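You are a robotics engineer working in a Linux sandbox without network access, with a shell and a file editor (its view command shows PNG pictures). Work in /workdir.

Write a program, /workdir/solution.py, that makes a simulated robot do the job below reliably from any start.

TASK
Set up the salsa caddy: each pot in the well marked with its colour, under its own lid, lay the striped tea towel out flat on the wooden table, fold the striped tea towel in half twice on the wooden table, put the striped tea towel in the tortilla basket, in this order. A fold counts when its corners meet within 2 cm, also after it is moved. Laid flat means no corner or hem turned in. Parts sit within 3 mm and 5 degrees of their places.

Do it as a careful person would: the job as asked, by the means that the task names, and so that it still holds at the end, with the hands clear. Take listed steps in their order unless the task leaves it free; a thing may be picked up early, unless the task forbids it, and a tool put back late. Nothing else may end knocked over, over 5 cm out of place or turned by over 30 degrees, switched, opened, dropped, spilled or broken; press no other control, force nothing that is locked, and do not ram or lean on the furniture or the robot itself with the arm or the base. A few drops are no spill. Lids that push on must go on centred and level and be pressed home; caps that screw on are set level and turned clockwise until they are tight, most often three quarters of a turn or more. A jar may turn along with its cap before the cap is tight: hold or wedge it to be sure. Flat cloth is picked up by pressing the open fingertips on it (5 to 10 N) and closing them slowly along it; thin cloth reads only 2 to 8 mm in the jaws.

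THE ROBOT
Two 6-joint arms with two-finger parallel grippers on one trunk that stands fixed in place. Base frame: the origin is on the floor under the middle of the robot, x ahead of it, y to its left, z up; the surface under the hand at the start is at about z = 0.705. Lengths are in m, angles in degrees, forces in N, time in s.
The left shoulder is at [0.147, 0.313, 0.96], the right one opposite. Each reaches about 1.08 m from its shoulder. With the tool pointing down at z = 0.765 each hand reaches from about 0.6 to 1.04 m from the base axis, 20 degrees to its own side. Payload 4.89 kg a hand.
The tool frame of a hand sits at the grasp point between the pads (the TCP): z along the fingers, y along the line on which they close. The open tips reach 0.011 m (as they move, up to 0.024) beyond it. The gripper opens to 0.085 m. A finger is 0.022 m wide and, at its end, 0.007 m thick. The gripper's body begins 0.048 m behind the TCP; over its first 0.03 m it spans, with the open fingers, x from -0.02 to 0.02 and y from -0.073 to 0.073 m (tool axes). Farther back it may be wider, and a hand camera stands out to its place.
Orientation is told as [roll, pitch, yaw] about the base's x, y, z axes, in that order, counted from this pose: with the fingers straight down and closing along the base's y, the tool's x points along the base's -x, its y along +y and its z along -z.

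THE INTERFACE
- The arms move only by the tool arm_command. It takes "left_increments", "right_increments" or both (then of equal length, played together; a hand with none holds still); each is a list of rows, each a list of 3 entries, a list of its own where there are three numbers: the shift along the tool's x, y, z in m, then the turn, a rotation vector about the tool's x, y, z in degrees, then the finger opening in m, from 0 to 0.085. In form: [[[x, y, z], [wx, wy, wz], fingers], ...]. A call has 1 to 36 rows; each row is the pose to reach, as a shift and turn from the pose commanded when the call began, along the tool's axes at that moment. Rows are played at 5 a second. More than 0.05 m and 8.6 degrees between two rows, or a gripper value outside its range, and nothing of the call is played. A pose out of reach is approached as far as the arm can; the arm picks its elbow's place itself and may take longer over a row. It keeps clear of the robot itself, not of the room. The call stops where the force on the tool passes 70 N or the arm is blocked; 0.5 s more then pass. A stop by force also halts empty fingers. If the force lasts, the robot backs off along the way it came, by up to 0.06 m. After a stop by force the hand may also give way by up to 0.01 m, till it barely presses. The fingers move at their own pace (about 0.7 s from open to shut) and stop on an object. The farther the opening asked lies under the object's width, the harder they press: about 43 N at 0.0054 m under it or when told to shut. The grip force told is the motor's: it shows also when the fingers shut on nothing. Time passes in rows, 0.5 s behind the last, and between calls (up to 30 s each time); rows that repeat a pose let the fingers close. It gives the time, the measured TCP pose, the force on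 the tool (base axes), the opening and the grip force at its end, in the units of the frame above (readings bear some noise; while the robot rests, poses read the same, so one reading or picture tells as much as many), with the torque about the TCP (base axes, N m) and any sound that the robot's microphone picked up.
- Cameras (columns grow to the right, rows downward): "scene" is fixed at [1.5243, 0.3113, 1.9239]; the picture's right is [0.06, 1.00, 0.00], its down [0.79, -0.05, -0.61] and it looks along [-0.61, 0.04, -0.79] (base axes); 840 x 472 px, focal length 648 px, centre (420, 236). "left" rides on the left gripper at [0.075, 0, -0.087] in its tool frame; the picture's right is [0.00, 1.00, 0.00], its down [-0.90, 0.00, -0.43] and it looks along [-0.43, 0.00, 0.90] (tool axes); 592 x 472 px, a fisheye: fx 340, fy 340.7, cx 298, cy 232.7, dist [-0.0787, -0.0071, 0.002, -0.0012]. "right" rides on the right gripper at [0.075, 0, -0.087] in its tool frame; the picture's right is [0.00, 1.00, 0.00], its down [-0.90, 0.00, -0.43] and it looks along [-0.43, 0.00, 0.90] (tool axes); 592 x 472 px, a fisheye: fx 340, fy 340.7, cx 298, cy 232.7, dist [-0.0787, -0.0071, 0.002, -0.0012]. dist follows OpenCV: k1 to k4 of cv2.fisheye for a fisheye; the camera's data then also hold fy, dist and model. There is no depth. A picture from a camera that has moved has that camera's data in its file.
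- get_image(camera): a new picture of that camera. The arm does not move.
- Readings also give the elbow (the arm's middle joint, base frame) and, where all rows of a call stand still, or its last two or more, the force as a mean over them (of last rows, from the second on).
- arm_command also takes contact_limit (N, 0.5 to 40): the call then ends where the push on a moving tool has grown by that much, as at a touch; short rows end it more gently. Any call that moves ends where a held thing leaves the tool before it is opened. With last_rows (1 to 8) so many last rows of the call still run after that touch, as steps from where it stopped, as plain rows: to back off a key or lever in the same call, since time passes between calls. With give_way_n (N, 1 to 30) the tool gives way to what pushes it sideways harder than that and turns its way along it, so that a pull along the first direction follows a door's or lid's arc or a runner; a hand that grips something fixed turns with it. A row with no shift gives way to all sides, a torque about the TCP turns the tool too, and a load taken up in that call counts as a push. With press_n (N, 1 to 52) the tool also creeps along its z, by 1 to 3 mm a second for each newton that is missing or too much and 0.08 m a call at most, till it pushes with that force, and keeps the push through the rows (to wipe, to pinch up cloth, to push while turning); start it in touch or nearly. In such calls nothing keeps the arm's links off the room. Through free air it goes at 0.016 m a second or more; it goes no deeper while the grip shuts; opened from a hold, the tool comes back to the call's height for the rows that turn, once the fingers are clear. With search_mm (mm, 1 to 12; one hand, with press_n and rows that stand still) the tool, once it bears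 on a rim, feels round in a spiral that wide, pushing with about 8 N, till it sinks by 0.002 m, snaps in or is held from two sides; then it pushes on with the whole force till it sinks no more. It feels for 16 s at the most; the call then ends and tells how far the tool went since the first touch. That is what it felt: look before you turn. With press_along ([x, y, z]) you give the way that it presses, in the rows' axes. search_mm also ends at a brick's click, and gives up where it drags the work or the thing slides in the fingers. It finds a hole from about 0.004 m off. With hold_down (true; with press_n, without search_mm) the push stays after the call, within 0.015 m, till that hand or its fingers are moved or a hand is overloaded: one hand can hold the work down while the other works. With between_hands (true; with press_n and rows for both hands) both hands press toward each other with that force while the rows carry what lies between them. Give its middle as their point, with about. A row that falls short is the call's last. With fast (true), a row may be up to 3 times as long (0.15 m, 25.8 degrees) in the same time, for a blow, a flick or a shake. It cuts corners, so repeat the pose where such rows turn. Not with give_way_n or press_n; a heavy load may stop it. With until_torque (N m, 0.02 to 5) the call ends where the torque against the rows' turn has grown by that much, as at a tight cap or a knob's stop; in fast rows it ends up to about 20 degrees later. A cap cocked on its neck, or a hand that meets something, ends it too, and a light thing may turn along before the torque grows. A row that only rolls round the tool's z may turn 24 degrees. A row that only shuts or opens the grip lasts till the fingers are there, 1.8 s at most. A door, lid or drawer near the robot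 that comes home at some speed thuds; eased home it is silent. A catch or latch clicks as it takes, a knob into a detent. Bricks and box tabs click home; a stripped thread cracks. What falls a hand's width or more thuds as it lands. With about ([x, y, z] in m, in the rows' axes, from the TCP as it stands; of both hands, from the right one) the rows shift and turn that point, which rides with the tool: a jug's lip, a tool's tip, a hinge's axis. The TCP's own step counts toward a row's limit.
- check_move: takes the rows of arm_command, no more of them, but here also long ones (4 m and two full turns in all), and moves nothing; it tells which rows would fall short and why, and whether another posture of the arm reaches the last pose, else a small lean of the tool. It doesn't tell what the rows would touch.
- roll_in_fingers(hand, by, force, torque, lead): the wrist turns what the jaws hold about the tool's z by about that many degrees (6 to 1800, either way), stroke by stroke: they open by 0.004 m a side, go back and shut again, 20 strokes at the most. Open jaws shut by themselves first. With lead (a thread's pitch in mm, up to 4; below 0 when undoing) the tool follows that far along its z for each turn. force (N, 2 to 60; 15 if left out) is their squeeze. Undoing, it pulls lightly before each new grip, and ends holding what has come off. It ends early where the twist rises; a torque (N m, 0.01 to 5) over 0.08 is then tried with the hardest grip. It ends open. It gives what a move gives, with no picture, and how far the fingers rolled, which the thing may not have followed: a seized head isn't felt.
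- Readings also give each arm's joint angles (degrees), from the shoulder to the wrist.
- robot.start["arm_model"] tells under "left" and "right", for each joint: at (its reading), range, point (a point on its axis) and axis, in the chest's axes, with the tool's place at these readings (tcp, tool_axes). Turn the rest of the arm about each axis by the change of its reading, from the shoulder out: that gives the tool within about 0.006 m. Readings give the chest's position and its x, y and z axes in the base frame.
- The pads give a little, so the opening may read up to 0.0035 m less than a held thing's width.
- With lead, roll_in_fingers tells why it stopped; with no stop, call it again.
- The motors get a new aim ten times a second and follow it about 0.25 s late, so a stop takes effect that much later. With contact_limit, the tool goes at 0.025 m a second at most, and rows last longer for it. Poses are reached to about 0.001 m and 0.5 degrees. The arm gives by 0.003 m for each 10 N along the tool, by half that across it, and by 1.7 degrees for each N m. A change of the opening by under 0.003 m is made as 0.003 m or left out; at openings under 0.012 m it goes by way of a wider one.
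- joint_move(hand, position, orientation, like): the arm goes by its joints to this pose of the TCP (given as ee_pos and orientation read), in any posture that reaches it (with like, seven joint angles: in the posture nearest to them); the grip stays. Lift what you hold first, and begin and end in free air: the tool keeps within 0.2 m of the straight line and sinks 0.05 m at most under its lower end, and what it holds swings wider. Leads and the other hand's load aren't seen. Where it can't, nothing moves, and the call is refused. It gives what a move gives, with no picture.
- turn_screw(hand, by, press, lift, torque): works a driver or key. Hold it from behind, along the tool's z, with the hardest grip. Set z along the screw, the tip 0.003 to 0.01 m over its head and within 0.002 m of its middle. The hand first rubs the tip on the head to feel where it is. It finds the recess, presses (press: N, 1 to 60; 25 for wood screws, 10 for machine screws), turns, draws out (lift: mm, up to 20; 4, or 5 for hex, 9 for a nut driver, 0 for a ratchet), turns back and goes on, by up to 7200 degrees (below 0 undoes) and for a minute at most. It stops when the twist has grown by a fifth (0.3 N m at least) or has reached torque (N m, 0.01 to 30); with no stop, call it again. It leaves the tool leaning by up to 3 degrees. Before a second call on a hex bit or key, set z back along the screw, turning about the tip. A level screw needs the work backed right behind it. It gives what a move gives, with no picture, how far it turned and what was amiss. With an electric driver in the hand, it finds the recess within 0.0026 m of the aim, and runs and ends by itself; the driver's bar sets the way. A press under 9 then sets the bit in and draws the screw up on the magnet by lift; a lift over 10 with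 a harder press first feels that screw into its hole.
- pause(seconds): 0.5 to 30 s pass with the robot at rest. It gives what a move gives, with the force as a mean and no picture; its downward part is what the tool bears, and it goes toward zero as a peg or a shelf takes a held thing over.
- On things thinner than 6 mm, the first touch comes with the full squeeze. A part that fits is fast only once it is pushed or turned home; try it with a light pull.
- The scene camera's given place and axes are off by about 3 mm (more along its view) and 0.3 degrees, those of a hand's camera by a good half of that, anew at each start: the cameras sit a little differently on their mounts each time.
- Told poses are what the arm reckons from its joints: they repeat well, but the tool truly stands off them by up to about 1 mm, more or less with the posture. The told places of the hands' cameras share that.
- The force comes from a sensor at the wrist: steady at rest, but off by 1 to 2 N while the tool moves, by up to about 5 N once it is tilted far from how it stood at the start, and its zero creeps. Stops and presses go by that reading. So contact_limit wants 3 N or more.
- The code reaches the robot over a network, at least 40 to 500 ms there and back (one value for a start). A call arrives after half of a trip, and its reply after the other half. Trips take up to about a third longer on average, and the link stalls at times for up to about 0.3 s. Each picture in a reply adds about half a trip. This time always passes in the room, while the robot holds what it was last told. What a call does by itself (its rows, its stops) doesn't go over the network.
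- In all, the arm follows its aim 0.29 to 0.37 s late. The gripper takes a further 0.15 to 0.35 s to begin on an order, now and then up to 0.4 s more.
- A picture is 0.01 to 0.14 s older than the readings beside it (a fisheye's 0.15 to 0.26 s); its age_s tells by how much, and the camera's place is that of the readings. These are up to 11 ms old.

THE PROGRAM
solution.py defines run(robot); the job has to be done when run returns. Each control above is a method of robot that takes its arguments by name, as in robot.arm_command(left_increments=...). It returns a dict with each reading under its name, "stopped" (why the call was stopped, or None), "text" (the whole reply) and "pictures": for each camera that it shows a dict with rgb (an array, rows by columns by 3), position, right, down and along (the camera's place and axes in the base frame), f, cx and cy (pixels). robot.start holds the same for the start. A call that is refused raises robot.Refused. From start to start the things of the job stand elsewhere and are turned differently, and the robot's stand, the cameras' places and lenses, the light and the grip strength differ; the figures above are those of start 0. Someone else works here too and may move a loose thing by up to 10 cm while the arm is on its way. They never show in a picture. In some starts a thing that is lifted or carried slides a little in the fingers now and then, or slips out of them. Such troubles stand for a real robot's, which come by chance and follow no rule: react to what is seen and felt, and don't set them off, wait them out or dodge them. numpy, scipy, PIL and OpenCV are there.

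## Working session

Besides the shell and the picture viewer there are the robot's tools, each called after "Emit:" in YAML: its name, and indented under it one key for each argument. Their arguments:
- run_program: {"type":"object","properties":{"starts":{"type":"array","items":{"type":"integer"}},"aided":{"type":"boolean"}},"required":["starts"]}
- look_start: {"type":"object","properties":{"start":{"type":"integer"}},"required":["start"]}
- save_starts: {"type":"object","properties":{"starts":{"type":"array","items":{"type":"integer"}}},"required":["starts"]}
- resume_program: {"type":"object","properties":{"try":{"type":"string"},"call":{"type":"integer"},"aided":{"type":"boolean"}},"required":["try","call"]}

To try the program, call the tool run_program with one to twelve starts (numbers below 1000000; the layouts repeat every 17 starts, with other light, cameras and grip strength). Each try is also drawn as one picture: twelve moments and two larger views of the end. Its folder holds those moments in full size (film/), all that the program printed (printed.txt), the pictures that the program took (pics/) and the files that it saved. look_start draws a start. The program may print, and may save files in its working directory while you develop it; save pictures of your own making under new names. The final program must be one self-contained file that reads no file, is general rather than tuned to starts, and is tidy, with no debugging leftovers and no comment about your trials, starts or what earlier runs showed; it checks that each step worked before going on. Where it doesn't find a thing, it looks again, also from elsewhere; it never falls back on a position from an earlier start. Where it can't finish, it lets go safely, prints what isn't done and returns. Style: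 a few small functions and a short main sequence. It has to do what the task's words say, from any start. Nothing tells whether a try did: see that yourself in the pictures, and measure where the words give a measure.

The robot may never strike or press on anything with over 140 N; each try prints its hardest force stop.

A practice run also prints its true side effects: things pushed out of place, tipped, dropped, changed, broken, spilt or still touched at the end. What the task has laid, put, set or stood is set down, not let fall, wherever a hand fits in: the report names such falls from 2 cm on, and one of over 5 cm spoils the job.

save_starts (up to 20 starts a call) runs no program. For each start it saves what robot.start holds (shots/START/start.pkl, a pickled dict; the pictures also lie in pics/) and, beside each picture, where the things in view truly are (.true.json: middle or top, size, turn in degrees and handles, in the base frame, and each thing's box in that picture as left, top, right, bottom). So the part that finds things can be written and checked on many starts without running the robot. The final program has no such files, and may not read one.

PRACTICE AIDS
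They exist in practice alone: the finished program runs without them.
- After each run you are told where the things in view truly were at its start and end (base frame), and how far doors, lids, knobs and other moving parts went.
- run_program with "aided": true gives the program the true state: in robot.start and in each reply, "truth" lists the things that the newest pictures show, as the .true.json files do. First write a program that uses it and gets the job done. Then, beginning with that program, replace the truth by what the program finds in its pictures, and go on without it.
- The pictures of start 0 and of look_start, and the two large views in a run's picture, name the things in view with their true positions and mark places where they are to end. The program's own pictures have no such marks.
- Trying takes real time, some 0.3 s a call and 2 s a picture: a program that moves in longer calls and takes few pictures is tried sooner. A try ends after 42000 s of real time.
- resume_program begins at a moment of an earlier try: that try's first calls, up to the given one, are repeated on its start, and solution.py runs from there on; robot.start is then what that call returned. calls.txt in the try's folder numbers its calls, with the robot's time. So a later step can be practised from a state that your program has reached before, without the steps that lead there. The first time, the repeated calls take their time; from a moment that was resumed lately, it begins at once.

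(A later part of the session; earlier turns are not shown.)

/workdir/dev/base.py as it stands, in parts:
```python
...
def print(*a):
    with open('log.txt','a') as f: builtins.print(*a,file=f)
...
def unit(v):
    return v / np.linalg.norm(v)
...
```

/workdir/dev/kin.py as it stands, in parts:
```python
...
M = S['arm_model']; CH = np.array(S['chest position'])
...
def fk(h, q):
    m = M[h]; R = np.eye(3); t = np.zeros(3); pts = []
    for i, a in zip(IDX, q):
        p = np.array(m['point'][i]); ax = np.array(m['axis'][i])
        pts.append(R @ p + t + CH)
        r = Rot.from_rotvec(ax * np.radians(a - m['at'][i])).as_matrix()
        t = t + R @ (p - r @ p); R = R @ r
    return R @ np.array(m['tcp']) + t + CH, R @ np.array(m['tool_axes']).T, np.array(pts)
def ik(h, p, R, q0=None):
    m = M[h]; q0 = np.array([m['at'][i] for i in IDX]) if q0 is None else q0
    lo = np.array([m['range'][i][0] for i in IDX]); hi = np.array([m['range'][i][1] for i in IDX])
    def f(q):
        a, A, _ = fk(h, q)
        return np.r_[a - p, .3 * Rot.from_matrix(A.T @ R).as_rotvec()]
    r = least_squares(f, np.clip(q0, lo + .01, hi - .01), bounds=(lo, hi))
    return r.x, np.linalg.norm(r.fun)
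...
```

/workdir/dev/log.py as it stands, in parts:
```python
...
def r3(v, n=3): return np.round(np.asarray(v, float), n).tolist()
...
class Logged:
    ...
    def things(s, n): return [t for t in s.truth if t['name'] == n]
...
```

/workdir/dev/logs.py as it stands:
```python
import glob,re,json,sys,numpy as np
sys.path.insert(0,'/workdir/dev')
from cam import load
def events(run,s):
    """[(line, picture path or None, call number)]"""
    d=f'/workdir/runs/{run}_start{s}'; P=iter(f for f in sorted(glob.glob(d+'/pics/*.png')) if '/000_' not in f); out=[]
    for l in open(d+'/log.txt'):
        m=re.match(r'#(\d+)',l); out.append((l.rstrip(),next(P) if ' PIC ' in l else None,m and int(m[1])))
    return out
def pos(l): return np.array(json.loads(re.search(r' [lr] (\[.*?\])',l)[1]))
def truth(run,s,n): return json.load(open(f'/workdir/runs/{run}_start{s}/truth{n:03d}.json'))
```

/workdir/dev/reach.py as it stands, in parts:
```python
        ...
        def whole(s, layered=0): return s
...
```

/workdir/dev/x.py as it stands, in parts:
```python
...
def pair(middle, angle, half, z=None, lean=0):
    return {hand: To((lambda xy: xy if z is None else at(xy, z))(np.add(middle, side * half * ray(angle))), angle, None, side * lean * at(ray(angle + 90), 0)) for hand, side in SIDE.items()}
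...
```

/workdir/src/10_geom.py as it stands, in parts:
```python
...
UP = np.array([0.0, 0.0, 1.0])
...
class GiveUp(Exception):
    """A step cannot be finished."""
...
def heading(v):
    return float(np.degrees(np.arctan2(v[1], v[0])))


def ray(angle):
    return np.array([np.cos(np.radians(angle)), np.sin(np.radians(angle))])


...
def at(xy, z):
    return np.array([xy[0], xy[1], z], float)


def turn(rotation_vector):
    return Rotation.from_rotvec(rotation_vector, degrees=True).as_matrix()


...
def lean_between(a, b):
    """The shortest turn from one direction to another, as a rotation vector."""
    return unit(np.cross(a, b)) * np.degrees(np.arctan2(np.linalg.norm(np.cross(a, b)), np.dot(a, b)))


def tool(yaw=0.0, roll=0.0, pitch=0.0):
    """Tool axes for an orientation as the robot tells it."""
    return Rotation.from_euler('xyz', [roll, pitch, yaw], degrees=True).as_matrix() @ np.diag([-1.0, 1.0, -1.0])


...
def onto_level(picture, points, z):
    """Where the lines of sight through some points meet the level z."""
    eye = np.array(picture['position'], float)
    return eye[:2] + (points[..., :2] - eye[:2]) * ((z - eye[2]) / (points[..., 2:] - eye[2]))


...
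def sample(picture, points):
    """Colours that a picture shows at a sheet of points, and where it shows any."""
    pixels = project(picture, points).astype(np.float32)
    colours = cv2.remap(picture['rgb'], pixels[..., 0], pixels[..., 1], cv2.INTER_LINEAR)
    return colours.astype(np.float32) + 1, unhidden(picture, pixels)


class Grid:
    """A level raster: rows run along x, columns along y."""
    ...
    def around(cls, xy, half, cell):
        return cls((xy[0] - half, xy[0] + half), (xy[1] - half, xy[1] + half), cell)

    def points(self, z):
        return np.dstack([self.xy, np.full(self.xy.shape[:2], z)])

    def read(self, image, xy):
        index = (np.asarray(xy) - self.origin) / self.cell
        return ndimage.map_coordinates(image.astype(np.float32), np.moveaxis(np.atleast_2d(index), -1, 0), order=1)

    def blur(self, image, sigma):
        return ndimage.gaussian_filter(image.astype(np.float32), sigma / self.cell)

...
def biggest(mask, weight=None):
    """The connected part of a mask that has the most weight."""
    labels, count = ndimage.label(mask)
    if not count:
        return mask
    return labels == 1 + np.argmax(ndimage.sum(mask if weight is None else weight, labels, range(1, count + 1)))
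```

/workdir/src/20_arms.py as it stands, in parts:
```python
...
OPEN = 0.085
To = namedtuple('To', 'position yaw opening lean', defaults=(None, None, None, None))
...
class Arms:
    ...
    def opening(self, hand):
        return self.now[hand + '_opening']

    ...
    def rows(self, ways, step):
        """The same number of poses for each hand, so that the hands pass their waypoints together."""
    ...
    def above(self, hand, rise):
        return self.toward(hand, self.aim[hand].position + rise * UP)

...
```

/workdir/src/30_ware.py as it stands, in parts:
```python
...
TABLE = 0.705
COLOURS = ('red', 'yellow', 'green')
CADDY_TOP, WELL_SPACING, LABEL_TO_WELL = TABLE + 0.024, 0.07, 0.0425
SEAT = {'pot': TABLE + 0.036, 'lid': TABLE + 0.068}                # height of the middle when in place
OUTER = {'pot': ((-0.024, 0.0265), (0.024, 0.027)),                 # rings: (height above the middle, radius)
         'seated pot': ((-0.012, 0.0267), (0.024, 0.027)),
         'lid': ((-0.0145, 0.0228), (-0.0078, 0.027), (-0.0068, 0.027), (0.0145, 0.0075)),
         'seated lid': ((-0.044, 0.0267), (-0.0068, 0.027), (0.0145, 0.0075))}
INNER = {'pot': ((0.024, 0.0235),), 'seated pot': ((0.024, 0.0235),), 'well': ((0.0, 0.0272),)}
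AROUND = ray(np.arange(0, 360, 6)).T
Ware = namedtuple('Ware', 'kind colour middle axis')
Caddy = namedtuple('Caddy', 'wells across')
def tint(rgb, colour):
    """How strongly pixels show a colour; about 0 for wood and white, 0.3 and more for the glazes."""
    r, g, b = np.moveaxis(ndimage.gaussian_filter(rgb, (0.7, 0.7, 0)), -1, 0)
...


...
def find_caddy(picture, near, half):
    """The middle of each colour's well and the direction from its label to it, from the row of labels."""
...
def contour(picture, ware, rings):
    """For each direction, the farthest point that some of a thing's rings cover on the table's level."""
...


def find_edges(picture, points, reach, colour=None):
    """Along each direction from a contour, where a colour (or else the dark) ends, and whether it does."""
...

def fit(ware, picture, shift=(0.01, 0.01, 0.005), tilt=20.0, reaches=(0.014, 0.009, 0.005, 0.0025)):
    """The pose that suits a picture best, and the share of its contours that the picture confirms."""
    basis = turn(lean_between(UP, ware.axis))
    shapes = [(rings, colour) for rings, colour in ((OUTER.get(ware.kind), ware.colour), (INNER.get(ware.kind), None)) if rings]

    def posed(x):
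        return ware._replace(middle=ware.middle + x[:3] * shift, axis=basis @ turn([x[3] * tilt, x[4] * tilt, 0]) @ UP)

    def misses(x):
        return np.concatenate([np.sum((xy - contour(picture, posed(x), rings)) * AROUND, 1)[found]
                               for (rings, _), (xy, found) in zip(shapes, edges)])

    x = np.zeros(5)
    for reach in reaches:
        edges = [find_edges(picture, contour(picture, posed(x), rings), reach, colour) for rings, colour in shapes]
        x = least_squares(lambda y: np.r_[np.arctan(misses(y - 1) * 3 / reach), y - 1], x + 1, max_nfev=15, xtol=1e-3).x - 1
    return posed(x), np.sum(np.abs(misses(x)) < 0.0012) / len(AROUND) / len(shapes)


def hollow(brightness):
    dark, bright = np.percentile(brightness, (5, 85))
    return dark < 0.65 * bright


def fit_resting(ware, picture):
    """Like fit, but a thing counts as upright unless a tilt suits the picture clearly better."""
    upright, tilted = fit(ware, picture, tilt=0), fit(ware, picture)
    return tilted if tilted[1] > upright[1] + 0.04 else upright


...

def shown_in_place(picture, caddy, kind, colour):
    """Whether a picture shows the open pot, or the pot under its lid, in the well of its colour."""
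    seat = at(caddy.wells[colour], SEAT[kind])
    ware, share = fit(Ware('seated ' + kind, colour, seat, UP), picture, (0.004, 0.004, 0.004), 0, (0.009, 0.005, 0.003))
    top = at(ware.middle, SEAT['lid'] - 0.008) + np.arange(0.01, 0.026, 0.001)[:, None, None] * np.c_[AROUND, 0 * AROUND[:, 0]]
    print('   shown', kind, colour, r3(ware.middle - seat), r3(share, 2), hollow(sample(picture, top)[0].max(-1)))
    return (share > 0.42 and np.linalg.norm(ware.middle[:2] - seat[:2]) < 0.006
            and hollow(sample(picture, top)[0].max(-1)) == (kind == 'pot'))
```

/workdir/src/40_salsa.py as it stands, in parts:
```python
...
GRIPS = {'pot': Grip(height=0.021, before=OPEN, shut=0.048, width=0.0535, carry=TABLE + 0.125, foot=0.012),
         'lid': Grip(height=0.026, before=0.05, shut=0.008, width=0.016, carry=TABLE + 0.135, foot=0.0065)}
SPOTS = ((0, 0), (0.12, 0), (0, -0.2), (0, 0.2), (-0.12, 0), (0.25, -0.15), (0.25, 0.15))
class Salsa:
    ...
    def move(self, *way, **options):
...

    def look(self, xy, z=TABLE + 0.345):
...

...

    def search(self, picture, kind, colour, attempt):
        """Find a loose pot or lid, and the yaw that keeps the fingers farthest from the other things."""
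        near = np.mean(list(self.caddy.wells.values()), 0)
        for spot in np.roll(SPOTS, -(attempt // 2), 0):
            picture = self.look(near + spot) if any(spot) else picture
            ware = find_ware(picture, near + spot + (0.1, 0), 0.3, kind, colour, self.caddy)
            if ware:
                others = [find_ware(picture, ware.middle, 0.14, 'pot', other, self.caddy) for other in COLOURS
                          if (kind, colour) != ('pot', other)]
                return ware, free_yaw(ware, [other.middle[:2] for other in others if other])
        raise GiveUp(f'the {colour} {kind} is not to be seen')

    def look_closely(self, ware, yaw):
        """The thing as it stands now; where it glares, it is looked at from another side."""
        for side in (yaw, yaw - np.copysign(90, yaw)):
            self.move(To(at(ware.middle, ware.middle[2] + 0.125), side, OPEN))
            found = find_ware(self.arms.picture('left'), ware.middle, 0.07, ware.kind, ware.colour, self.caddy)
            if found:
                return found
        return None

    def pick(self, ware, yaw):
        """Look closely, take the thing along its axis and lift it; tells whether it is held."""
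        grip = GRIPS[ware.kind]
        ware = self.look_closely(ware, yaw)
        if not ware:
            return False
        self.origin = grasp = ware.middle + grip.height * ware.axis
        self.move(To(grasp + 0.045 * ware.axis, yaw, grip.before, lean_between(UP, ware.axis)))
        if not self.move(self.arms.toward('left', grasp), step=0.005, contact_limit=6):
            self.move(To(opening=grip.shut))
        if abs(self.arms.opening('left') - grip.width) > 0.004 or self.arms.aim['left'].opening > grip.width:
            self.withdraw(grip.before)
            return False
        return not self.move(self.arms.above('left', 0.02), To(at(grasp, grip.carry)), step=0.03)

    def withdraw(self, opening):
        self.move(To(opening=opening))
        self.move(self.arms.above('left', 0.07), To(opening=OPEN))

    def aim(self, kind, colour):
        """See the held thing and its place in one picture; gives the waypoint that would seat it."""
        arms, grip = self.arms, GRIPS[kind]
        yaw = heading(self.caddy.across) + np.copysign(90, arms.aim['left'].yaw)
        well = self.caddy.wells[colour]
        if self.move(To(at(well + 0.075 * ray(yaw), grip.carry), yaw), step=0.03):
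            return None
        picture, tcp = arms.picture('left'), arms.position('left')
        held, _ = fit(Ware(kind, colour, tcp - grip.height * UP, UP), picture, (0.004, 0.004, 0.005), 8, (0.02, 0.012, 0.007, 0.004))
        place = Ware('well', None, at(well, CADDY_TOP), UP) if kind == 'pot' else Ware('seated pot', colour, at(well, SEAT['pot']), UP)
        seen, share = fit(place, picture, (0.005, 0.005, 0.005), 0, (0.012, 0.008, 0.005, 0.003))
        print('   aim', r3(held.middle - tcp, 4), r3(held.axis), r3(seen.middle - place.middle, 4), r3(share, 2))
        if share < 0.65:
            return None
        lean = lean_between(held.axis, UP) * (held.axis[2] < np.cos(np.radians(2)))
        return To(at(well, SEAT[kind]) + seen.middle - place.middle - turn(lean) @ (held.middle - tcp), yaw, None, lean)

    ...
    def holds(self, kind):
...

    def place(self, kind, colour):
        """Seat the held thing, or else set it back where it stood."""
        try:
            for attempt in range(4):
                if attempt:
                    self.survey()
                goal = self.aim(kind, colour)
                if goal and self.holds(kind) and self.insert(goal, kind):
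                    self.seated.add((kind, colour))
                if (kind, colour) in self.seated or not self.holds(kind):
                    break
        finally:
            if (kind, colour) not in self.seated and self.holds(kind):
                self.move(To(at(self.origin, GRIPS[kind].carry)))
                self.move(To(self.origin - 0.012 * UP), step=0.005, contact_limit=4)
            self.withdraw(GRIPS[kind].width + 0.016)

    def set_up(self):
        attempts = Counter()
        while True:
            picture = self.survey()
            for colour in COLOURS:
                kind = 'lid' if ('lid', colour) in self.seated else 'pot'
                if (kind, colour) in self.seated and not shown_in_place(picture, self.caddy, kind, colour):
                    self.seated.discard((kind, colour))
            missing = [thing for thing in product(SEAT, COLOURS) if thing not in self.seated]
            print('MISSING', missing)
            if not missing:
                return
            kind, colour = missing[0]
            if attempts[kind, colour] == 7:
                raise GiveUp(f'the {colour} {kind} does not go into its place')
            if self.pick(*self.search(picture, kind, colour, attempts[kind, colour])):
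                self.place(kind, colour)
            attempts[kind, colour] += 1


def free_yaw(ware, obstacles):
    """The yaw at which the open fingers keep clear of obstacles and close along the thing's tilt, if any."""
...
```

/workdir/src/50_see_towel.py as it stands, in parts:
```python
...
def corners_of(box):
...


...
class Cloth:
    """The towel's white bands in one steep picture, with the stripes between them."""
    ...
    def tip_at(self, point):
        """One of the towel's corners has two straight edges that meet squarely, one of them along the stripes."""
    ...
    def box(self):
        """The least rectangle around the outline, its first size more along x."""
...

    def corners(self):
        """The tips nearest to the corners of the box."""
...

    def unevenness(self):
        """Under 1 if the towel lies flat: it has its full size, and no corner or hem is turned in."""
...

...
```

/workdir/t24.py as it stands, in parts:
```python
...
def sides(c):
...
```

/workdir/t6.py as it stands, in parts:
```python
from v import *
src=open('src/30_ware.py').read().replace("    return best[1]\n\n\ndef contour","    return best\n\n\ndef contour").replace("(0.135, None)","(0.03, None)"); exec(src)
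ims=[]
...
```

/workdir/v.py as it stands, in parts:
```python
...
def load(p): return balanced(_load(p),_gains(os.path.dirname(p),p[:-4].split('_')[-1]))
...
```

View /workdir/viz/a.png

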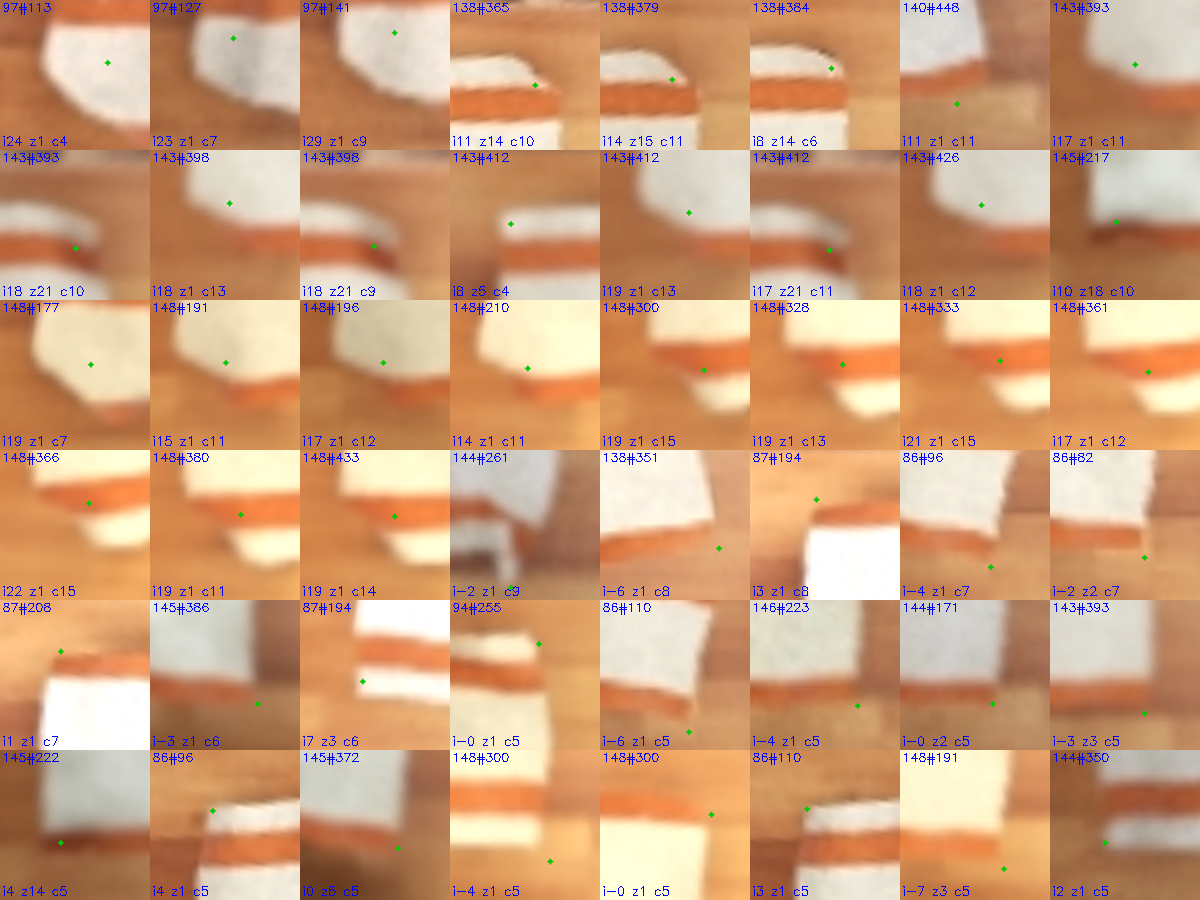

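```bash
cd /workdir; cat > t61.py <<'E'
import pickle
exec(open('v.py').read().split('def top')[0])
D=pickle.load(open('/tmp/flat.pkl','rb')); rows=[]; rng=np.random.default_rng(0)
def measures(C,xy):
    point=C.points[np.linalg.norm(C.points-xy,axis=1).argmin()]
    t=C.tip_at(point); cut=np.linalg.norm(C.points-t.point,axis=1).min()
    return cut,t.flaw
def nick(C,k):
    """box-aligned: how far short of the short edge's line the outermost 5 mm of white end"""
    b=C.box(); sx,sy=((-1,-1),(1,-1),(1,1),(-1,1))[k]; P=C.grid.xy[C.white&C.mask]
    u=(P-b.middle)@ray(b.angle)*sx; v=(P-b.middle)@ray(b.angle+90)*sy
    near=(v>v.max()-.1); u,v=u[near],v[near]
    # short edge: ends of rows 30..100 mm in ; long edge: ends of columns 30..90 in
    U=u.max(); V=v[u>U-.08].max()
    def line(a,b_,A):
        q=[(s,b_[np.abs(a-s)<.002].max()) for s in A-np.arange(.03,.085,.004) if (np.abs(a-s)<.002).sum()>8]
        return np.polyfit(*np.array(q).T,1) if len(q)>3 else None
    e1=line(u,v,U); e2=line(v,u,V)
    if e1 is None or e2 is None: return .05,.05
    return (np.polyval(e1,u)-v+np.polyval(e2,v)-u).min(), ((V-v)+(u[v>V-.06].max()-u)).min()
for d in D:
    if float(d['look'].split()[2][:-1])>2.2: continue
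    p=load(d['png']); x,y,_=p['position']
    for rep in range(3):
        ex=x+.075-.175+rng.uniform(-.002,.002); yy=y+rng.uniform(-.001,.001); G=Grid((ex,ex+.36),(yy-.275,yy+.275),.002); C=Cloth(p,G); W=C.whole()
        for j,xy in enumerate(corners_of(W.box())):
            t=W.corners()[j]; k=np.linalg.norm(d['c'][:,:2]-t.point,axis=1).argmin(); c=d['c'][k]
            rows.append(dict(id=f"{d['s']}#{d['n']}",j=j,inn=(c[:2]-t.point)@t.inward,z=c[2]-.705,w=measures(W,xy),c=measures(C,corners_of(C.box())[j]),n=nick(C,j),u=W.unevenness()))
pickle.dump(rows,open('/tmp/corners2.pkl','wb'))
E
python3 t61.py; cat > t62.py <<'E'
import pickle,numpy as np,collections
R=pickle.load(open('/tmp/corners2.pkl','rb')); G=collections.defaultdict(list)
for r in R: G[r['id'],r['j']].append(r)
inn={k:np.median([r['inn'] for r in v]) for k,v in G.items()}; u={k:np.median([r['u'] for r in v]) for k,v in G.items()}
for name,f in (('whole cut',lambda r:r['w'][0]),('white cut',lambda r:r['c'][0]),('nick',lambda r:r['n'][0]),('nick2',lambda r:r['n'][1])):
    for lab,sel in (('flat',lambda k:inn[k]<.0075 and u[k]<1.5),('ear ',lambda k:inn[k]>.013 and G[k][0]['z']<.008 and u[k]<2)):
        a=[1000*f(r) for k in G if sel(k) for r in G[k]]; print(name,lab,len(a),np.percentile(a,(0,2,10,50,90,98,99.5,100)).round(1))
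for k,v in G.items():
    if u[k]<2 and (inn[k]>.0075 or max(r['n'][0] for r in v)>.007): print(k,'inn',round(1000*inn[k]),'z',round(1000*v[0]['z']),'u%.1f'%u[k],*[[round(1000*r[m][i]) for r in v] for m,i in (('w',0),('c',0),('n',0))])
E
python3 t62.py
```

```text
whole cut flat 675 [0.1 0.3 0.8 2.1 4.3 5.5 8.  8.8]
whole cut ear  60 [ 0.   0.   5.5 11.7 14.8 15.4 15.4 15.5]
white cut flat 675 [0.  0.3 0.6 2.  4.2 5.4 6.1 8.1]
white cut ear  60 [ 0.   0.   3.   8.  13.2 13.7 14.4 14.7]
nick flat 675 [-30.4 -20.   -6.8   3.   10.4  16.1  20.   23. ]
nick ear  60 [-9.5 -5.9 -2.2 12.8 22.9 27.6 29.8 30.5]
nick2 flat 675 [ 0.4  2.3  3.6  6.   9.9 14.  19.9 23.9]
nick2 ear  60 [ 8.   8.  10.3 19.9 29.2 36.4 36.8 36.9]
('86#82', 0) inn 3 z 1 u1.0 [4, 6, 4] [5, 6, 5] [8, 14, 9]
('86#82', 3) inn 2 z 4 u1.0 [2, 3, 3] [2, 3, 3] [3, 5, 9]
('86#96', 0) inn 4 z 1 u1.3 [3, 4, 8] [4, 5, 6] [16, 8, 15]
('86#96', 3) inn 1 z 4 u1.3 [4, 2, 4] [4, 2, 3] [7, 5, 4]
('86#110', 0) inn 2 z 1 u1.0 [4, 3, 4] [4, 4, 4] [12, 14, 13]
('86#110', 1) inn -4 z 4 u1.0 [1, 3, 1] [2, 4, 2] [2, 11, 2]
('86#124', 0) inn 4 z 1 u0.7 [4, 5, 4] [4, 5, 4] [6, 13, 11]
('86#124', 3) inn 1 z 4 u0.7 [3, 5, 2] [3, 5, 2] [9, 10, 10]
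('87#194', 1) inn 7 z 3 u1.6 [6, 5, 5] [6, 5, 5] [10, 9, 8]
('87#194', 2) inn -2 z 8 u1.6 [7, 2, 5] [8, 7, 8] [5, 3, 9]
('87#208', 2) inn 5 z 9 u0.7 [4, 6, 5] [5, 7, 6] [13, 13, 13]
('89#99', 3) inn -1 z 1 u1.1 [1, 2, 2] [1, 2, 2] [1, 7, 3]
('89#113', 0) inn 4 z 1 u0.7 [1, 2, 2] [1, 2, 2] [10, 4, 3]
('89#113', 3) inn 0 z 1 u0.7 [1, 1, 1] [3, 2, 1] [10, 4, 11]
('90#76', 0) inn 0 z 1 u1.0 [2, 2, 2] [2, 2, 2] [8, 10, 11]
('90#90', 0) inn 1 z 1 u0.8 [2, 2, 2] [1, 2, 2] [14, 1, 16]
('90#90', 1) inn 0 z 1 u0.8 [2, 3, 2] [5, 4, 5] [7, 7, 8]
('90#90', 3) inn -2 z 1 u0.8 [2, 1, 2] [2, 1, 2] [3, 11, 2]
('92#76', 0) inn 0 z 1 u0.8 [3, 3, 3] [2, 3, 2] [9, 9, 11]
('92#76', 3) inn 0 z 1 u0.8 [2, 1, 2] [2, 1, 2] [7, 2, 9]
('94#90', 0) inn 3 z 1 u1.0 [1, 4, 1] [2, 4, 1] [3, 12, 9]
('94#90', 3) inn -1 z 1 u1.0 [1, 4, 1] [2, 4, 1] [3, 11, 7]
('94#255', 3) inn 0 z 1 u0.9 [4, 4, 5] [4, 4, 5] [13, 12, 14]
('95#76', 0) inn 4 z 1 u1.1 [2, 2, 3] [2, 2, 2] [9, 4, 5]
('95#76', 3) inn 3 z 1 u1.1 [4, 4, 4] [4, 3, 4] [9, 9, 10]
('96#63', 0) inn 2 z 1 u2.0 [4, 3, 4] [4, 3, 4] [4, 5, 11]
('96#63', 1) inn -9 z 2 u2.0 [1, 3, 3] [1, 3, 2] [19, 19, 17]
('96#227', 0) inn 1 z 1 u1.2 [2, 1, 3] [2, 2, 3] [5, 3, 8]
('96#227', 2) inn -11 z 7 u1.2 [1, 1, 1] [1, 1, 1] [6, 3, 7]
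('97#113', 1) inn 25 z 1 u1.2 [5, 7, 7] [11, 14, 13] [14, 19, 13]
('97#113', 3) inn 1 z 1 u1.2 [3, 3, 3] [4, 4, 4] [11, 10, 10]
('97#127', 1) inn 24 z 1 u1.3 [7, 6, 8] [8, 8, 8] [13, 13, 13]
('97#127', 3) inn 1 z 1 u1.3 [5, 4, 5] [6, 4, 6] [13, 11, 13]
('97#141', 1) inn 28 z 1 u1.0 [9, 9, 9] [9, 7, 11] [0, 1, 17]
('97#141', 3) inn -2 z 1 u1.0 [3, 5, 2] [3, 5, 3] [9, 10, 8]
('138#183', 2) inn 15 z 1 u1.7 [13, 13, 13] [13, 13, 13] [21, 19, 20]
('138#197', 2) inn -2 z 1 u0.7 [5, 4, 6] [5, 4, 5] [7, 7, 11]
('138#351', 0) inn 5 z 1 u1.5 [4, 4, 4] [5, 5, 3] [8, 8, 5]
('138#365', 0) inn 4 z 1 u1.1 [4, 2, 2] [4, 3, 3] [7, 9, 10]
('138#365', 3) inn 12 z 14 u1.1 [10, 11, 9] [10, 11, 8] [14, 14, 11]
('138#379', 3) inn 12 z 15 u1.1 [11, 10, 10] [11, 9, 9] [15, 14, 14]
('138#384', 0) inn 5 z 1 u0.6 [5, 4, 5] [6, 5, 5] [9, 6, 7]
('138#384', 3) inn 8 z 14 u0.6 [6, 7, 5] [6, 6, 3] [8, 8, 5]
('139#153', 0) inn 2 z 1 u1.0 [4, 4, 4] [4, 5, 5] [20, 9, 6]
('139#356', 3) inn -2 z 4 u1.0 [0, 0, 0] [0, 2, 0] [6, 9, 6]
('140#203', 0) inn 4 z 6 u0.7 [2, 1, 1] [2, 1, 1] [7, 7, 3]
('140#203', 3) inn 2 z 2 u0.7 [3, 1, 2] [4, 1, 2] [14, 13, 3]
('140#366', 1) inn 0 z 3 u0.7 [2, 0, 1] [3, 1, 1] [6, 10, 13]
('140#366', 2) inn -3 z 1 u0.7 [5, 5, 4] [5, 6, 3] [9, 23, 6]
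('140#448', 2) inn 11 z 1 u1.6 [10, 12, 11] [8, 5, 5] [19, 17, 16]
('142#197', 1) inn 1 z 3 u0.8 [4, 1, 3] [5, 3, 5] [8, 6, 7]
('142#385', 0) inn 5 z 2 u1.7 [2, 2, 3] [3, 3, 3] [12, 11, 12]
('142#424', 0) inn 5 z 1 u0.7 [1, 1, 1] [1, 1, 2] [15, 16, 12]
('142#424', 3) inn 4 z 6 u0.7 [2, 3, 2] [2, 2, 2] [4, 4, 14]
('142#438', 0) inn 6 z 1 u1.0 [2, 1, 2] [2, 1, 2] [4, 5, 14]
('142#438', 2) inn -6 z 5 u1.0 [2, 1, 1] [3, 2, 2] [5, 1, 10]
('142#438', 3) inn 3 z 5 u1.0 [1, 1, 2] [2, 1, 2] [19, 20, 11]
('142#452', 3) inn 3 z 5 u0.7 [2, 0, 0] [3, 1, 1] [16, 11, 11]
('143#393', 0) inn 7 z 5 u1.5 [4, 1, 4] [4, 3, 4] [7, 3, 7]
('143#393', 1) inn 18 z 1 u1.5 [14, 13, 15] [6, 6, 8] [8, -10, 8]
('143#393', 3) inn 17 z 21 u1.5 [10, 9, 10] [7, 9, 8] [14, 14, 22]
('143#398', 1) inn 18 z 1 u1.4 [11, 13, 14] [8, 7, 7] [-4, 7, 11]
('143#398', 3) inn 18 z 21 u1.4 [10, 9, 11] [10, 9, 11] [15, 15, 16]
('143#412', 0) inn 6 z 5 u1.3 [2, 1, 2] [3, 2, 2] [4, 7, 8]
('143#412', 1) inn 19 z 1 u1.3 [12, 12, 15] [8, 8, 8] [-2, -3, 7]
('143#412', 3) inn 17 z 21 u1.3 [11, 10, 10] [10, 10, 10] [15, 16, 16]
('143#426', 1) inn 18 z 1 u1.3 [12, 12, 12] [6, 6, 6] [7, 6, 7]
('144#171', 3) inn 1 z 1 u0.7 [5, 5, 4] [5, 5, 4] [8, 14, 11]
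('144#261', 1) inn 1 z 1 u1.5 [3, 4, 5] [3, 3, 4] [6, 11, 10]
('144#350', 1) inn 0 z 1 u0.8 [3, 5, 3] [2, 4, 3] [3, 11, 5]
('145#217', 1) inn 9 z 18 u1.1 [11, 10, 7] [1, 1, 1] [3, 2, 1]
('145#372', 0) inn 1 z 1 u1.1 [1, 5, 2] [2, 5, 3] [15, 13, 5]
('145#372', 1) inn -6 z 1 u1.1 [2, 3, 3] [6, 8, 8] [-15, 20, 17]
('145#386', 0) inn 2 z 1 u0.7 [4, 3, 3] [5, 5, 4] [7, 8, 8]
('145#386', 3) inn -4 z 1 u0.7 [1, 3, 2] [2, 3, 2] [11, 14, 13]
('146#195', 0) inn 7 z 1 u1.7 [3, 4, 5] [4, 4, 5] [7, 9, 17]
('146#195', 1) inn 0 z 2 u1.7 [5, 5, 4] [5, 6, 6] [5, 7, 8]
('146#209', 1) inn -1 z 2 u1.7 [5, 4, 6] [3, 3, 5] [7, 6, 9]
('146#209', 2) inn -2 z 1 u1.7 [7, 8, 7] [10, 10, 10] [10, 10, 10]
('146#223', 0) inn 5 z 1 u0.7 [4, 4, 4] [4, 4, 4] [8, 6, 7]
('146#223', 1) inn -2 z 2 u0.7 [3, 4, 4] [4, 5, 4] [20, 18, 22]
('146#223', 3) inn -1 z 3 u0.7 [1, 2, 2] [1, 3, 2] [10, 14, 13]
('146#384', 0) inn 4 z 1 u1.9 [1, 1, 3] [2, 2, 3] [4, 9, 5]
('146#384', 1) inn 28 z 1 u1.9 [6, 4, 8] [2, 1, 4] [28, 0, 30]
('146#384', 3) inn 10 z 11 u1.9 [10, 8, 8] [9, 8, 8] [15, 14, 14]
('146#431', 1) inn 22 z 4 u2.0 [0, 0, 0] [0, 0, 0] [15, 15, 13]
('146#431', 3) inn 4 z 10 u2.0 [3, 4, 4] [4, 5, 4] [12, 11, 8]
('147#187', 0) inn -1 z 1 u0.7 [4, 5, 4] [4, 5, 4] [10, 16, 15]
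('147#438', 3) inn 2 z 1 u0.9 [3, 4, 3] [3, 4, 4] [9, 8, 6]
('148#177', 1) inn 18 z 1 u1.0 [7, 7, 7] [7, 8, 8] [5, 10, 4]
('148#191', 1) inn 16 z 1 u1.3 [12, 13, 11] [4, 4, 6] [7, 6, 8]
('148#191', 3) inn 2 z 1 u1.3 [4, 4, 3] [3, 4, 3] [8, 9, 4]
('148#196', 1) inn 19 z 1 u1.5 [14, 14, 14] [6, 4, 6] [6, 5, 5]
('148#196', 3) inn 1 z 1 u1.5 [3, 4, 3] [3, 4, 3] [4, 5, 9]
('148#210', 1) inn 14 z 1 u1.2 [11, 11, 9] [3, 3, 3] [-4, -5, -6]
('148#210', 3) inn 1 z 1 u1.2 [2, 1, 5] [1, 2, 4] [2, 2, 16]
('148#300', 1) inn 18 z 1 u1.6 [15, 15, 11] [13, 13, 12] [24, 22, 22]
('148#300', 2) inn -6 z 1 u1.6 [4, 4, 4] [5, 4, 5] [7, 7, 8]
('148#314', 1) inn 22 z 1 u1.6 [15, 14, 14] [13, 13, 12] [22, 22, 19]
('148#328', 1) inn 19 z 1 u1.3 [12, 12, 11] [13, 13, 12] [21, 21, 23]
('148#328', 2) inn -5 z 1 u1.3 [2, 2, 4] [3, 3, 5] [6, 6, 7]
('148#333', 1) inn 10 z 1 u1.9 [0, 0, 16] [0, 16, 16] [32, 27, 23]
('148#333', 2) inn -2 z 1 u1.9 [4, 4, 4] [4, 4, 2] [7, 9, 4]
('148#347', 1) inn 8 z 1 u1.9 [0, 0, 0] [14, 14, 16] [24, 26, 26]
('148#361', 1) inn 18 z 1 u1.3 [12, 13, 10] [10, 12, 12] [20, 18, 18]
('148#361', 2) inn -5 z 1 u1.3 [3, 3, 3] [3, 3, 4] [4, 8, 5]
('148#366', 1) inn 7 z 1 u1.7 [0, 15, 0] [14, 12, 13] [22, 20, 22]
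('148#366', 2) inn -2 z 1 u1.7 [4, 3, 4] [4, 3, 4] [9, 5, 10]
('148#380', 1) inn 21 z 1 u1.7 [14, 15, 0] [12, 13, 13] [25, 25, 23]
('148#433', 1) inn 21 z 1 u1.6 [15, 15, 13] [13, 15, 12] [22, 22, 20]
('148#447', 1) inn 8 z 1 u1.9 [0, 0, 0] [0, 16, 0] [32, 26, 28]
('149#199', 1) inn -1 z 4 u1.4 [5, 2, 3] [2, 2, 1] [5, 7, 4]
('149#213', 1) inn -2 z 6 u0.7 [0, 1, 0] [1, 1, 1] [4, 8, 2]
('149#213', 2) inn 2 z 4 u0.7 [2, 3, 1] [1, 3, 1] [2, 6, 10]
('149#397', 0) inn 9 z 12 u1.9 [8, 7, 8] [1, 2, 2] [-4, 3, -2]
('149#397', 1) inn -1 z 4 u1.9 [1, 1, 1] [3, 4, 5] [6, 9, 8]
('149#397', 2) inn 3 z 5 u1.9 [6, 5, 6] [5, 5, 6] [14, 10, 10]
('149#411', 2) inn 4 z 5 u0.7 [2, 3, 3] [3, 2, 3] [15, 13, 14]
```

```bash
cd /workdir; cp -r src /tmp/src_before
python3 - <<'E'
import re
p='src/30_ware.py'; s=open(p).read()
s=s.replace('''AROUND = ray(np.arange(0, 360, 6)).T
''','''RESTING = (('pot', 0, 0.028), ('pot', 90, 0.03), ('pot', 180, 0.028), ('lid', 0, 0.02), ('lid', 138, 0.017))   # tilt, height
AROUND = ray(np.arange(0, 360, 6)).T
''')
old=s[s.index('def fit(ware'):s.index('def hollow')]
new='''def fit(ware, pictures, shift=(0.01, 0.01, 0.005), tilt=20.0, reaches=(0.014, 0.009, 0.005, 0.0025)):
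    """The pose that suits some pictures best, and the share of its contours that they confirm."""
    basis = turn(lean_between(UP, ware.axis)) if ware.axis[2] > -0.999 else tool()

    def posed(x):
        return ware._replace(middle=ware.middle + x[:3] * shift, axis=basis @ turn([x[3] * tilt, x[4] * tilt, 0]) @ UP)

    def misses(x):
        return np.concatenate([np.sum((xy - contour(picture, posed(x), rings)) * AROUND, 1)[found]
                               for (picture, rings, _), (xy, found) in zip(shapes, edges)])

    x = np.zeros(5)
    for reach in reaches:
        facing = [picture for picture in pictures if posed(x).axis @ unit(picture['position'] - ware.middle) > 0.15]
        shapes = [(picture, rings[ware.kind], colour) for rings, colour, views in ((OUTER, ware.colour, pictures), (INNER, None, facing))
                  if ware.kind in rings for picture in views]
        edges = [find_edges(picture, contour(picture, posed(x), rings), reach, colour) for picture, rings, colour in shapes]
        x = least_squares(lambda y: np.r_[np.arctan(misses(y - 1) * 3 / reach), y - 1], x + 1, max_nfev=15, xtol=1e-3).x - 1
    return posed(x), np.sum(np.abs(misses(x)) < 0.0012) / len(AROUND) / len(shapes)


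'''
s=s.replace(old,new)
old=s[s.index('def fit_resting'):s.index('def shown_in_place')]
new='''def fit_standing(ware, picture):
    """Like fit, but a thing counts as upright unless a tilt suits the picture clearly better."""
    upright, tilted = fit(ware, [picture], tilt=0), fit(ware, [picture])
    return tilted if tilted[1] > upright[1] + 0.04 else upright


def find_patches(picture, near, half, z, colour, caddy):
    """The middles, on the level z, of up to three patches of a colour about a place, and whether each looks hollow."""
    grid = Grid.around(near, half, 0.002)
    rgb, seen = sample(picture, grid.points(z))
    strength = tint(rgb, colour) * seen
    label = grid.xy - onto_level(picture, at(caddy.wells[colour] - LABEL_TO_WELL * caddy.across, CADDY_TOP), z)
    strength[(np.abs(label @ caddy.across) < 0.012) & (np.linalg.norm(label, axis=-1) < 0.03)] = 0
    score = grid.blur(strength, 0.013) - grid.blur(np.minimum(strength, 0.2), 0.05)
    patches = []
    while score.max() >= 0.1 and len(patches) < 3:
        distance = np.linalg.norm(grid.xy - grid.xy[np.unravel_index(score.argmax(), score.shape)], axis=-1)
        body = biggest((distance < 0.055) & (strength > 0.6 * np.percentile(strength[distance < 0.02], 70)), distance < 0.02)
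        patches.append((at(grid.xy[body].mean(0), z), hollow(rgb.max(-1)[body])))
        score[(distance < 0.04) | body] = 0
    return patches


def in_a_well(picture, middle, kind, caddy):
    """Where a patch's middle lies if it is that of a thing which sits in the caddy; else None."""
    raised = at(onto_level(picture, middle, SEAT[kind]), SEAT[kind])
    return raised if min(np.linalg.norm(raised[:2] - well) for well in caddy.wells.values()) < 0.025 else None


def find_ware(picture, near, half, kind, colour, caddy):
    """The standing pot or lid of a colour about a place, or None."""
    found = [(None, 0.5)]
    for middle, is_hollow in find_patches(picture, near, half, TABLE + {'pot': 0.031, 'lid': 0.022}[kind], colour, caddy):
        if is_hollow == (kind == 'pot'):
            raised = in_a_well(picture, middle, kind, caddy)
            found.append(fit_standing(Ware(kind, colour, middle if raised is None else raised, UP), picture))
    return max(found, key=lambda pair: pair[1])[0]


def find_fallen(pictures, xy, colour):
    """The pot or lid at a place, if pictures from all sides show it lying rather than standing; else None."""
    fits = [fit(Ware(kind, colour, at(xy, TABLE + height), turn(tilt * at(ray(angle), 0)) @ UP), pictures, 0.01, 25)
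            for kind, tilt, height in RESTING for angle in range(0, 360, 45 if tilt % 180 else 360)]
    print('   FITS', [(w.kind[0], round(np.degrees(np.arccos(w.axis[2]))), round(heading(w.axis)), round(float(s), 2)) for w, s in sorted(fits, key=lambda f: -f[1])[:6]])
    ware, share = max(fits, key=lambda pair: pair[1] + 0.1 * (pair[0].axis[2] > 0.75))
    return ware if share > 0.5 and ware.axis[2] <= 0.75 else None


'''
s=s.replace(old,new)
s=s.replace("fit(Ware('seated ' + kind, colour, seat, UP), picture,","fit(Ware('seated ' + kind, colour, seat, UP), [picture],")
open(p,'w').write(s)

p='src/40_salsa.py'; s=open(p).read()
s=s.replace("tcp - grip.height * UP, UP), picture,","tcp - grip.height * UP, UP), [picture],").replace("fit(place, picture,","fit(place, [picture],")
old=s[s.index('    def search'):s.index('    def look_closely')]
new='''    def search(self, picture, kind, colour, attempt):
        """Find a loose pot or lid, and the yaw that keeps the fingers farthest from the other things.
        After a failure it may have fallen over; then it is only stood up."""
        near = np.mean(list(self.caddy.wells.values()), 0)
        for spot in np.roll(SPOTS, -(attempt // 3), 0):
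            view, middle = self.look(near + spot) if any(spot) else picture, near + spot + (0.1, 0)
            if attempt and any(self.stand_up(patch, colour, near + (0.05, 0.32))
                               for patch, _ in find_patches(view, middle, 0.3, TABLE + 0.025, colour, self.caddy)
                               if in_a_well(view, patch, 'pot', self.caddy) is None):
                break
            ware = find_ware(view, middle, 0.3, kind, colour, self.caddy)
            if ware:
                others = [find_ware(view, ware.middle, 0.14, 'pot', other, self.caddy) for other in COLOURS
                          if (kind, colour) != ('pot', other)]
                return ware, free_yaw(ware, [other.middle[:2] for other in others if other])
        return None

    def stand_up(self, patch, colour, clearing):
        """Look at a thing from three sides. If it lies, take it across its width, tip it up at a clear place
        and let it settle on its foot. Tells whether it lay."""
        pictures = []
        for yaw in (120, 0, -120):
            self.move(To(at(patch[:2] - 0.04 * ray(yaw), TABLE + 0.15), yaw, OPEN))
            pictures.append(self.arms.picture('left'))
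        ware = find_fallen(pictures, patch, colour)
        if not ware:
            return False
        print('   FALLEN', ware.kind, r3(ware.middle), r3(ware.axis, 2))
        yaw = np.clip(heading(-ware.axis), -170, 150)
        lean = -10 * at(ray(yaw + 90), 0)
        grasp, back = ware.middle - 0.0073 * (ware.kind == 'lid') * ware.axis, turn(lean) @ UP
        self.move(To(at(grasp, TABLE + 0.15), yaw), To(grasp + 0.06 * back, yaw, 0.075, lean))
        self.move(To(grasp + 0.011 * back, lean=lean), step=0.005, contact_limit=6)
        self.move(To(opening=GRIPS['pot'].shut))
        if self.holds('pot'):
            tipped = (min(np.degrees(np.arccos(ware.axis[2])), 68) - 10, 0, 0)
            if not self.move(self.arms.above('left', 0.1), To(at(clearing, TABLE + 0.14), -90),
                             To(at(clearing, TABLE + 0.06), lean=tipped), step=0.03):
                self.move(self.arms.above('left', -0.045), step=0.005, contact_limit=4)
        self.withdraw(OPEN)
        return True

'''
s=s.replace(old,new)
s=s.replace('''            if (kind, colour) not in self.seated and self.holds(kind):
                self.move(To(at(self.origin, GRIPS[kind].carry)))''','''            if (kind, colour) not in self.seated and self.arms.opening('left') > GRIPS[kind].shut + 0.001:
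                self.move(To(at(self.origin, GRIPS[kind].carry)))''')
s=s.replace('''            if attempts[kind, colour] == 7:
                raise GiveUp(f'the {colour} {kind} does not go into its place')
            if self.pick(*self.search(picture, kind, colour, attempts[kind, colour])):
''','''            if attempts[kind, colour] == 9:
                raise GiveUp(f'the {colour} {kind} is not to be seen or does not go into its place')
            found = self.search(picture, kind, colour, attempts[kind, colour])
            if found and self.pick(*found):
''')
open(p,'w').write(s)
E
cat > t63.py <<'E'
import time
exec(open('v.py').read().split('def top')[0]); print=print_; r3=lambda v,n=3: np.round(np.asarray(v,float),n).tolist()
P='runs/089_start141/pics/%03d_left.png'
t=time.time(); print(find_fallen([load(P%n) for n in (130,132)],np.array([.565,.792]),'yellow'),time.time()-t)
print(find_fallen([load(P%n) for n in (112,119)],np.array([.574,.394]),'green'))
v=load(P%119); c=find_caddy(v,np.array([.48,.52]),.26)
for col in COLOURS: print(col,[(r3(m),h,in_a_well(v,m,'pot',c) is not None) for m,h in find_patches(v,np.array([.575,.52]),.3,TABLE+.025,col,c)])
import kin
for x,y in ((.526,.84),(.676,.99),(.676,.84),(.526,.99)):
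    q=None
    for z,tilt in ((.845,0),(.8,30),(.74,58)):
        q,e=kin.ik('left',np.array([x,y,z]),turn([tilt,0,0])@tool(-90),q)
    print(x,y,round(e,4),q.round(),kin.fk('left',q)[2][3:].round(2).tolist())
for x,y in ((.55,.4),(.85,.45),(.85,.8),(.6,.9)):
    ok=[]
    for sg in (1,-1):
        q=None
        for yaw in range(0,sg*200,sg*10):
            q,e=kin.ik('left',np.array([x,y,.8]),turn(-10*at(ray(yaw+90),0))@tool(yaw),q)
            if e>.002: break
        ok.append(yaw)
    print(x,y,ok)
E
python3 t63.py
```

```text
   FITS [('l', 37, 99, 0.8), ('l', 143, -80, 0.78), ('l', 143, -80, 0.77), ('l', 143, -80, 0.76), ('l', 143, -80, 0.75), ('l', 143, -80, 0.74)]
None 2.1372294425964355
   FITS [('l', 14, -97, 0.73), ('l', 160, 94, 0.58), ('l', 159, 85, 0.57), ('l', 160, 94, 0.57), ('l', 161, 96, 0.54), ('l', 120, -69, 0.53)]
None
red [([0.471, 0.447, 0.73], np.True_, True), ([0.48, 0.46, 0.73], np.True_, True)]
yellow [([0.562, 0.789, 0.73], np.False_, False), ([0.47, 0.521, 0.73], np.True_, True)]
green [([0.47, 0.6, 0.73], np.True_, True), ([0.574, 0.404, 0.73], np.False_, False)]
0.526 0.84 0.0 [ -40.   58.  112.  216.  131. -148.] [[0.39, 0.69, 0.8], [0.47, 0.59, 0.8], [0.53, 0.72, 0.82]]
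0.676 0.99 0.0 [ -41.   70.   73.  190.  129. -149.] [[0.54, 0.83, 0.8], [0.62, 0.74, 0.8], [0.68, 0.87, 0.82]]
0.676 0.84 0.0 [ -31.   63.   89.  192.  137. -139.] [[0.54, 0.7, 0.8], [0.61, 0.59, 0.8], [0.68, 0.72, 0.82]]
0.526 0.99 0.0 [ -51.   62.   97.  211.  122. -157.] [[0.39, 0.82, 0.79], [0.49, 0.74, 0.79], [0.53, 0.87, 0.82]]
0.55 0.4 [190, -170]
0.85 0.45 [190, -170]
0.85 0.8 [190, -150]
0.6 0.9 [190, -130]
```

```bash
cd /workdir; cat > t64.py <<'E'
exec(open('v.py').read().split('def top')[0]); print=print_
import kin
L=[]
for s in range(17):
    T=json.load(open(f'shots/{s}/pics/000_scene.true.json'))['things']; t=[t for t in T if t['name']=='wooden table'][0]['top']; L.append((t[0]-.211,t[1]+.656))
print(sorted(set((round(a,3),round(b,3)) for a,b in L)))
print([[round(v) for v in r] for r in kin.M['left']['range']])
for yaw in (-150,-135,-120,90,120,150):
  for dx,dy in ((0,.25),(.05,.32),(.15,.32),(0,.38),(.12,.38)):
    worst=9; err=0; low=9
    for cx,cy in ((.475,.52),(.625,.52),(.625,.57),(.575,.62),(.525,.67),(.475,.67)):
        q=None
        for y,z,tilt in ((yaw/3,.85,0),(yaw*2/3,.85,0),(yaw,.845,0),(yaw,.8,30),(yaw,.74,58)):
            q,e=kin.ik('left',np.array([cx+dx,cy+dy,z]),turn(tilt*at(ray(y+90),0))@tool(y),q)
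        P=kin.fk('left',q)[2][3:]; err=max(err,e); low=min(low,P[:,2].min())
        worst=min(worst,(P[:,1]-cy-.15-.06).min())
    print(yaw,dx,dy,'err %.3f clear %.2f low %.2f'%(err,worst,low),end=' | ')
  print()
E
python3 t64.py
```

```text
[(0.475, 0.52), (0.475, 0.569), (0.525, 0.52), (0.525, 0.569), (0.525, 0.62), (0.525, 0.67), (0.575, 0.52), (0.575, 0.569), (0.575, 0.62), (0.625, 0.52), (0.625, 0.569)]
[[-170, 170], [-95, 112], [0, 0], [2, 164], [-66, 273], [-170, 170], [-175, 175]]
-150 0 0.25 err 0.135 clear -0.16 low 0.73 | -150 0.05 0.32 err 0.129 clear -0.08 low 0.73 | -150 0.15 0.32 err 0.108 clear -0.07 low 0.75 | -150 0 0.38 err 0.142 clear -0.02 low 0.71 | -150 0.12 0.38 err 0.120 clear -0.01 low 0.74 | 
-135 0 0.25 err 0.086 clear -0.18 low 0.77 | -135 0.05 0.32 err 0.082 clear -0.10 low 0.77 | -135 0.15 0.32 err 0.059 clear -0.09 low 0.78 | -135 0 0.38 err 0.100 clear -0.05 low 0.76 | -135 0.12 0.38 err 0.073 clear -0.04 low 0.77 | 
-120 0 0.25 err 0.032 clear -0.19 low 0.78 | -120 0.05 0.32 err 0.029 clear -0.12 low 0.78 | -120 0.15 0.32 err 0.006 clear -0.11 low 0.78 | -120 0 0.38 err 0.049 clear -0.07 low 0.78 | -120 0.12 0.38 err 0.021 clear -0.06 low 0.78 | 
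90 0 0.25 err 0.000 clear 0.16 low 0.82 | 90 0.05 0.32 err 0.036 clear 0.20 low 0.82 | 90 0.15 0.32 err 0.078 clear 0.17 low 0.82 | 90 0 0.38 err 0.057 clear 0.24 low 0.82 | 90 0.12 0.38 err 0.102 clear 0.21 low 0.82 | 
120 0 0.25 err 0.000 clear 0.14 low 0.82 | 120 0.05 0.32 err 0.000 clear 0.21 low 0.82 | 120 0.15 0.32 err 0.004 clear 0.21 low 0.82 | 120 0 0.38 err 0.000 clear 0.27 low 0.82 | 120 0.12 0.38 err 0.030 clear 0.25 low 0.82 | 
150 0 0.25 err 0.000 clear 0.05 low 0.82 | 150 0.05 0.32 err 0.000 clear 0.12 low 0.82 | 150 0.15 0.32 err 0.000 clear 0.12 low 0.82 | 150 0 0.38 err 0.000 clear 0.18 low 0.82 | 150 0.12 0.38 err 0.000 clear 0.18 low 0.82 | 
```

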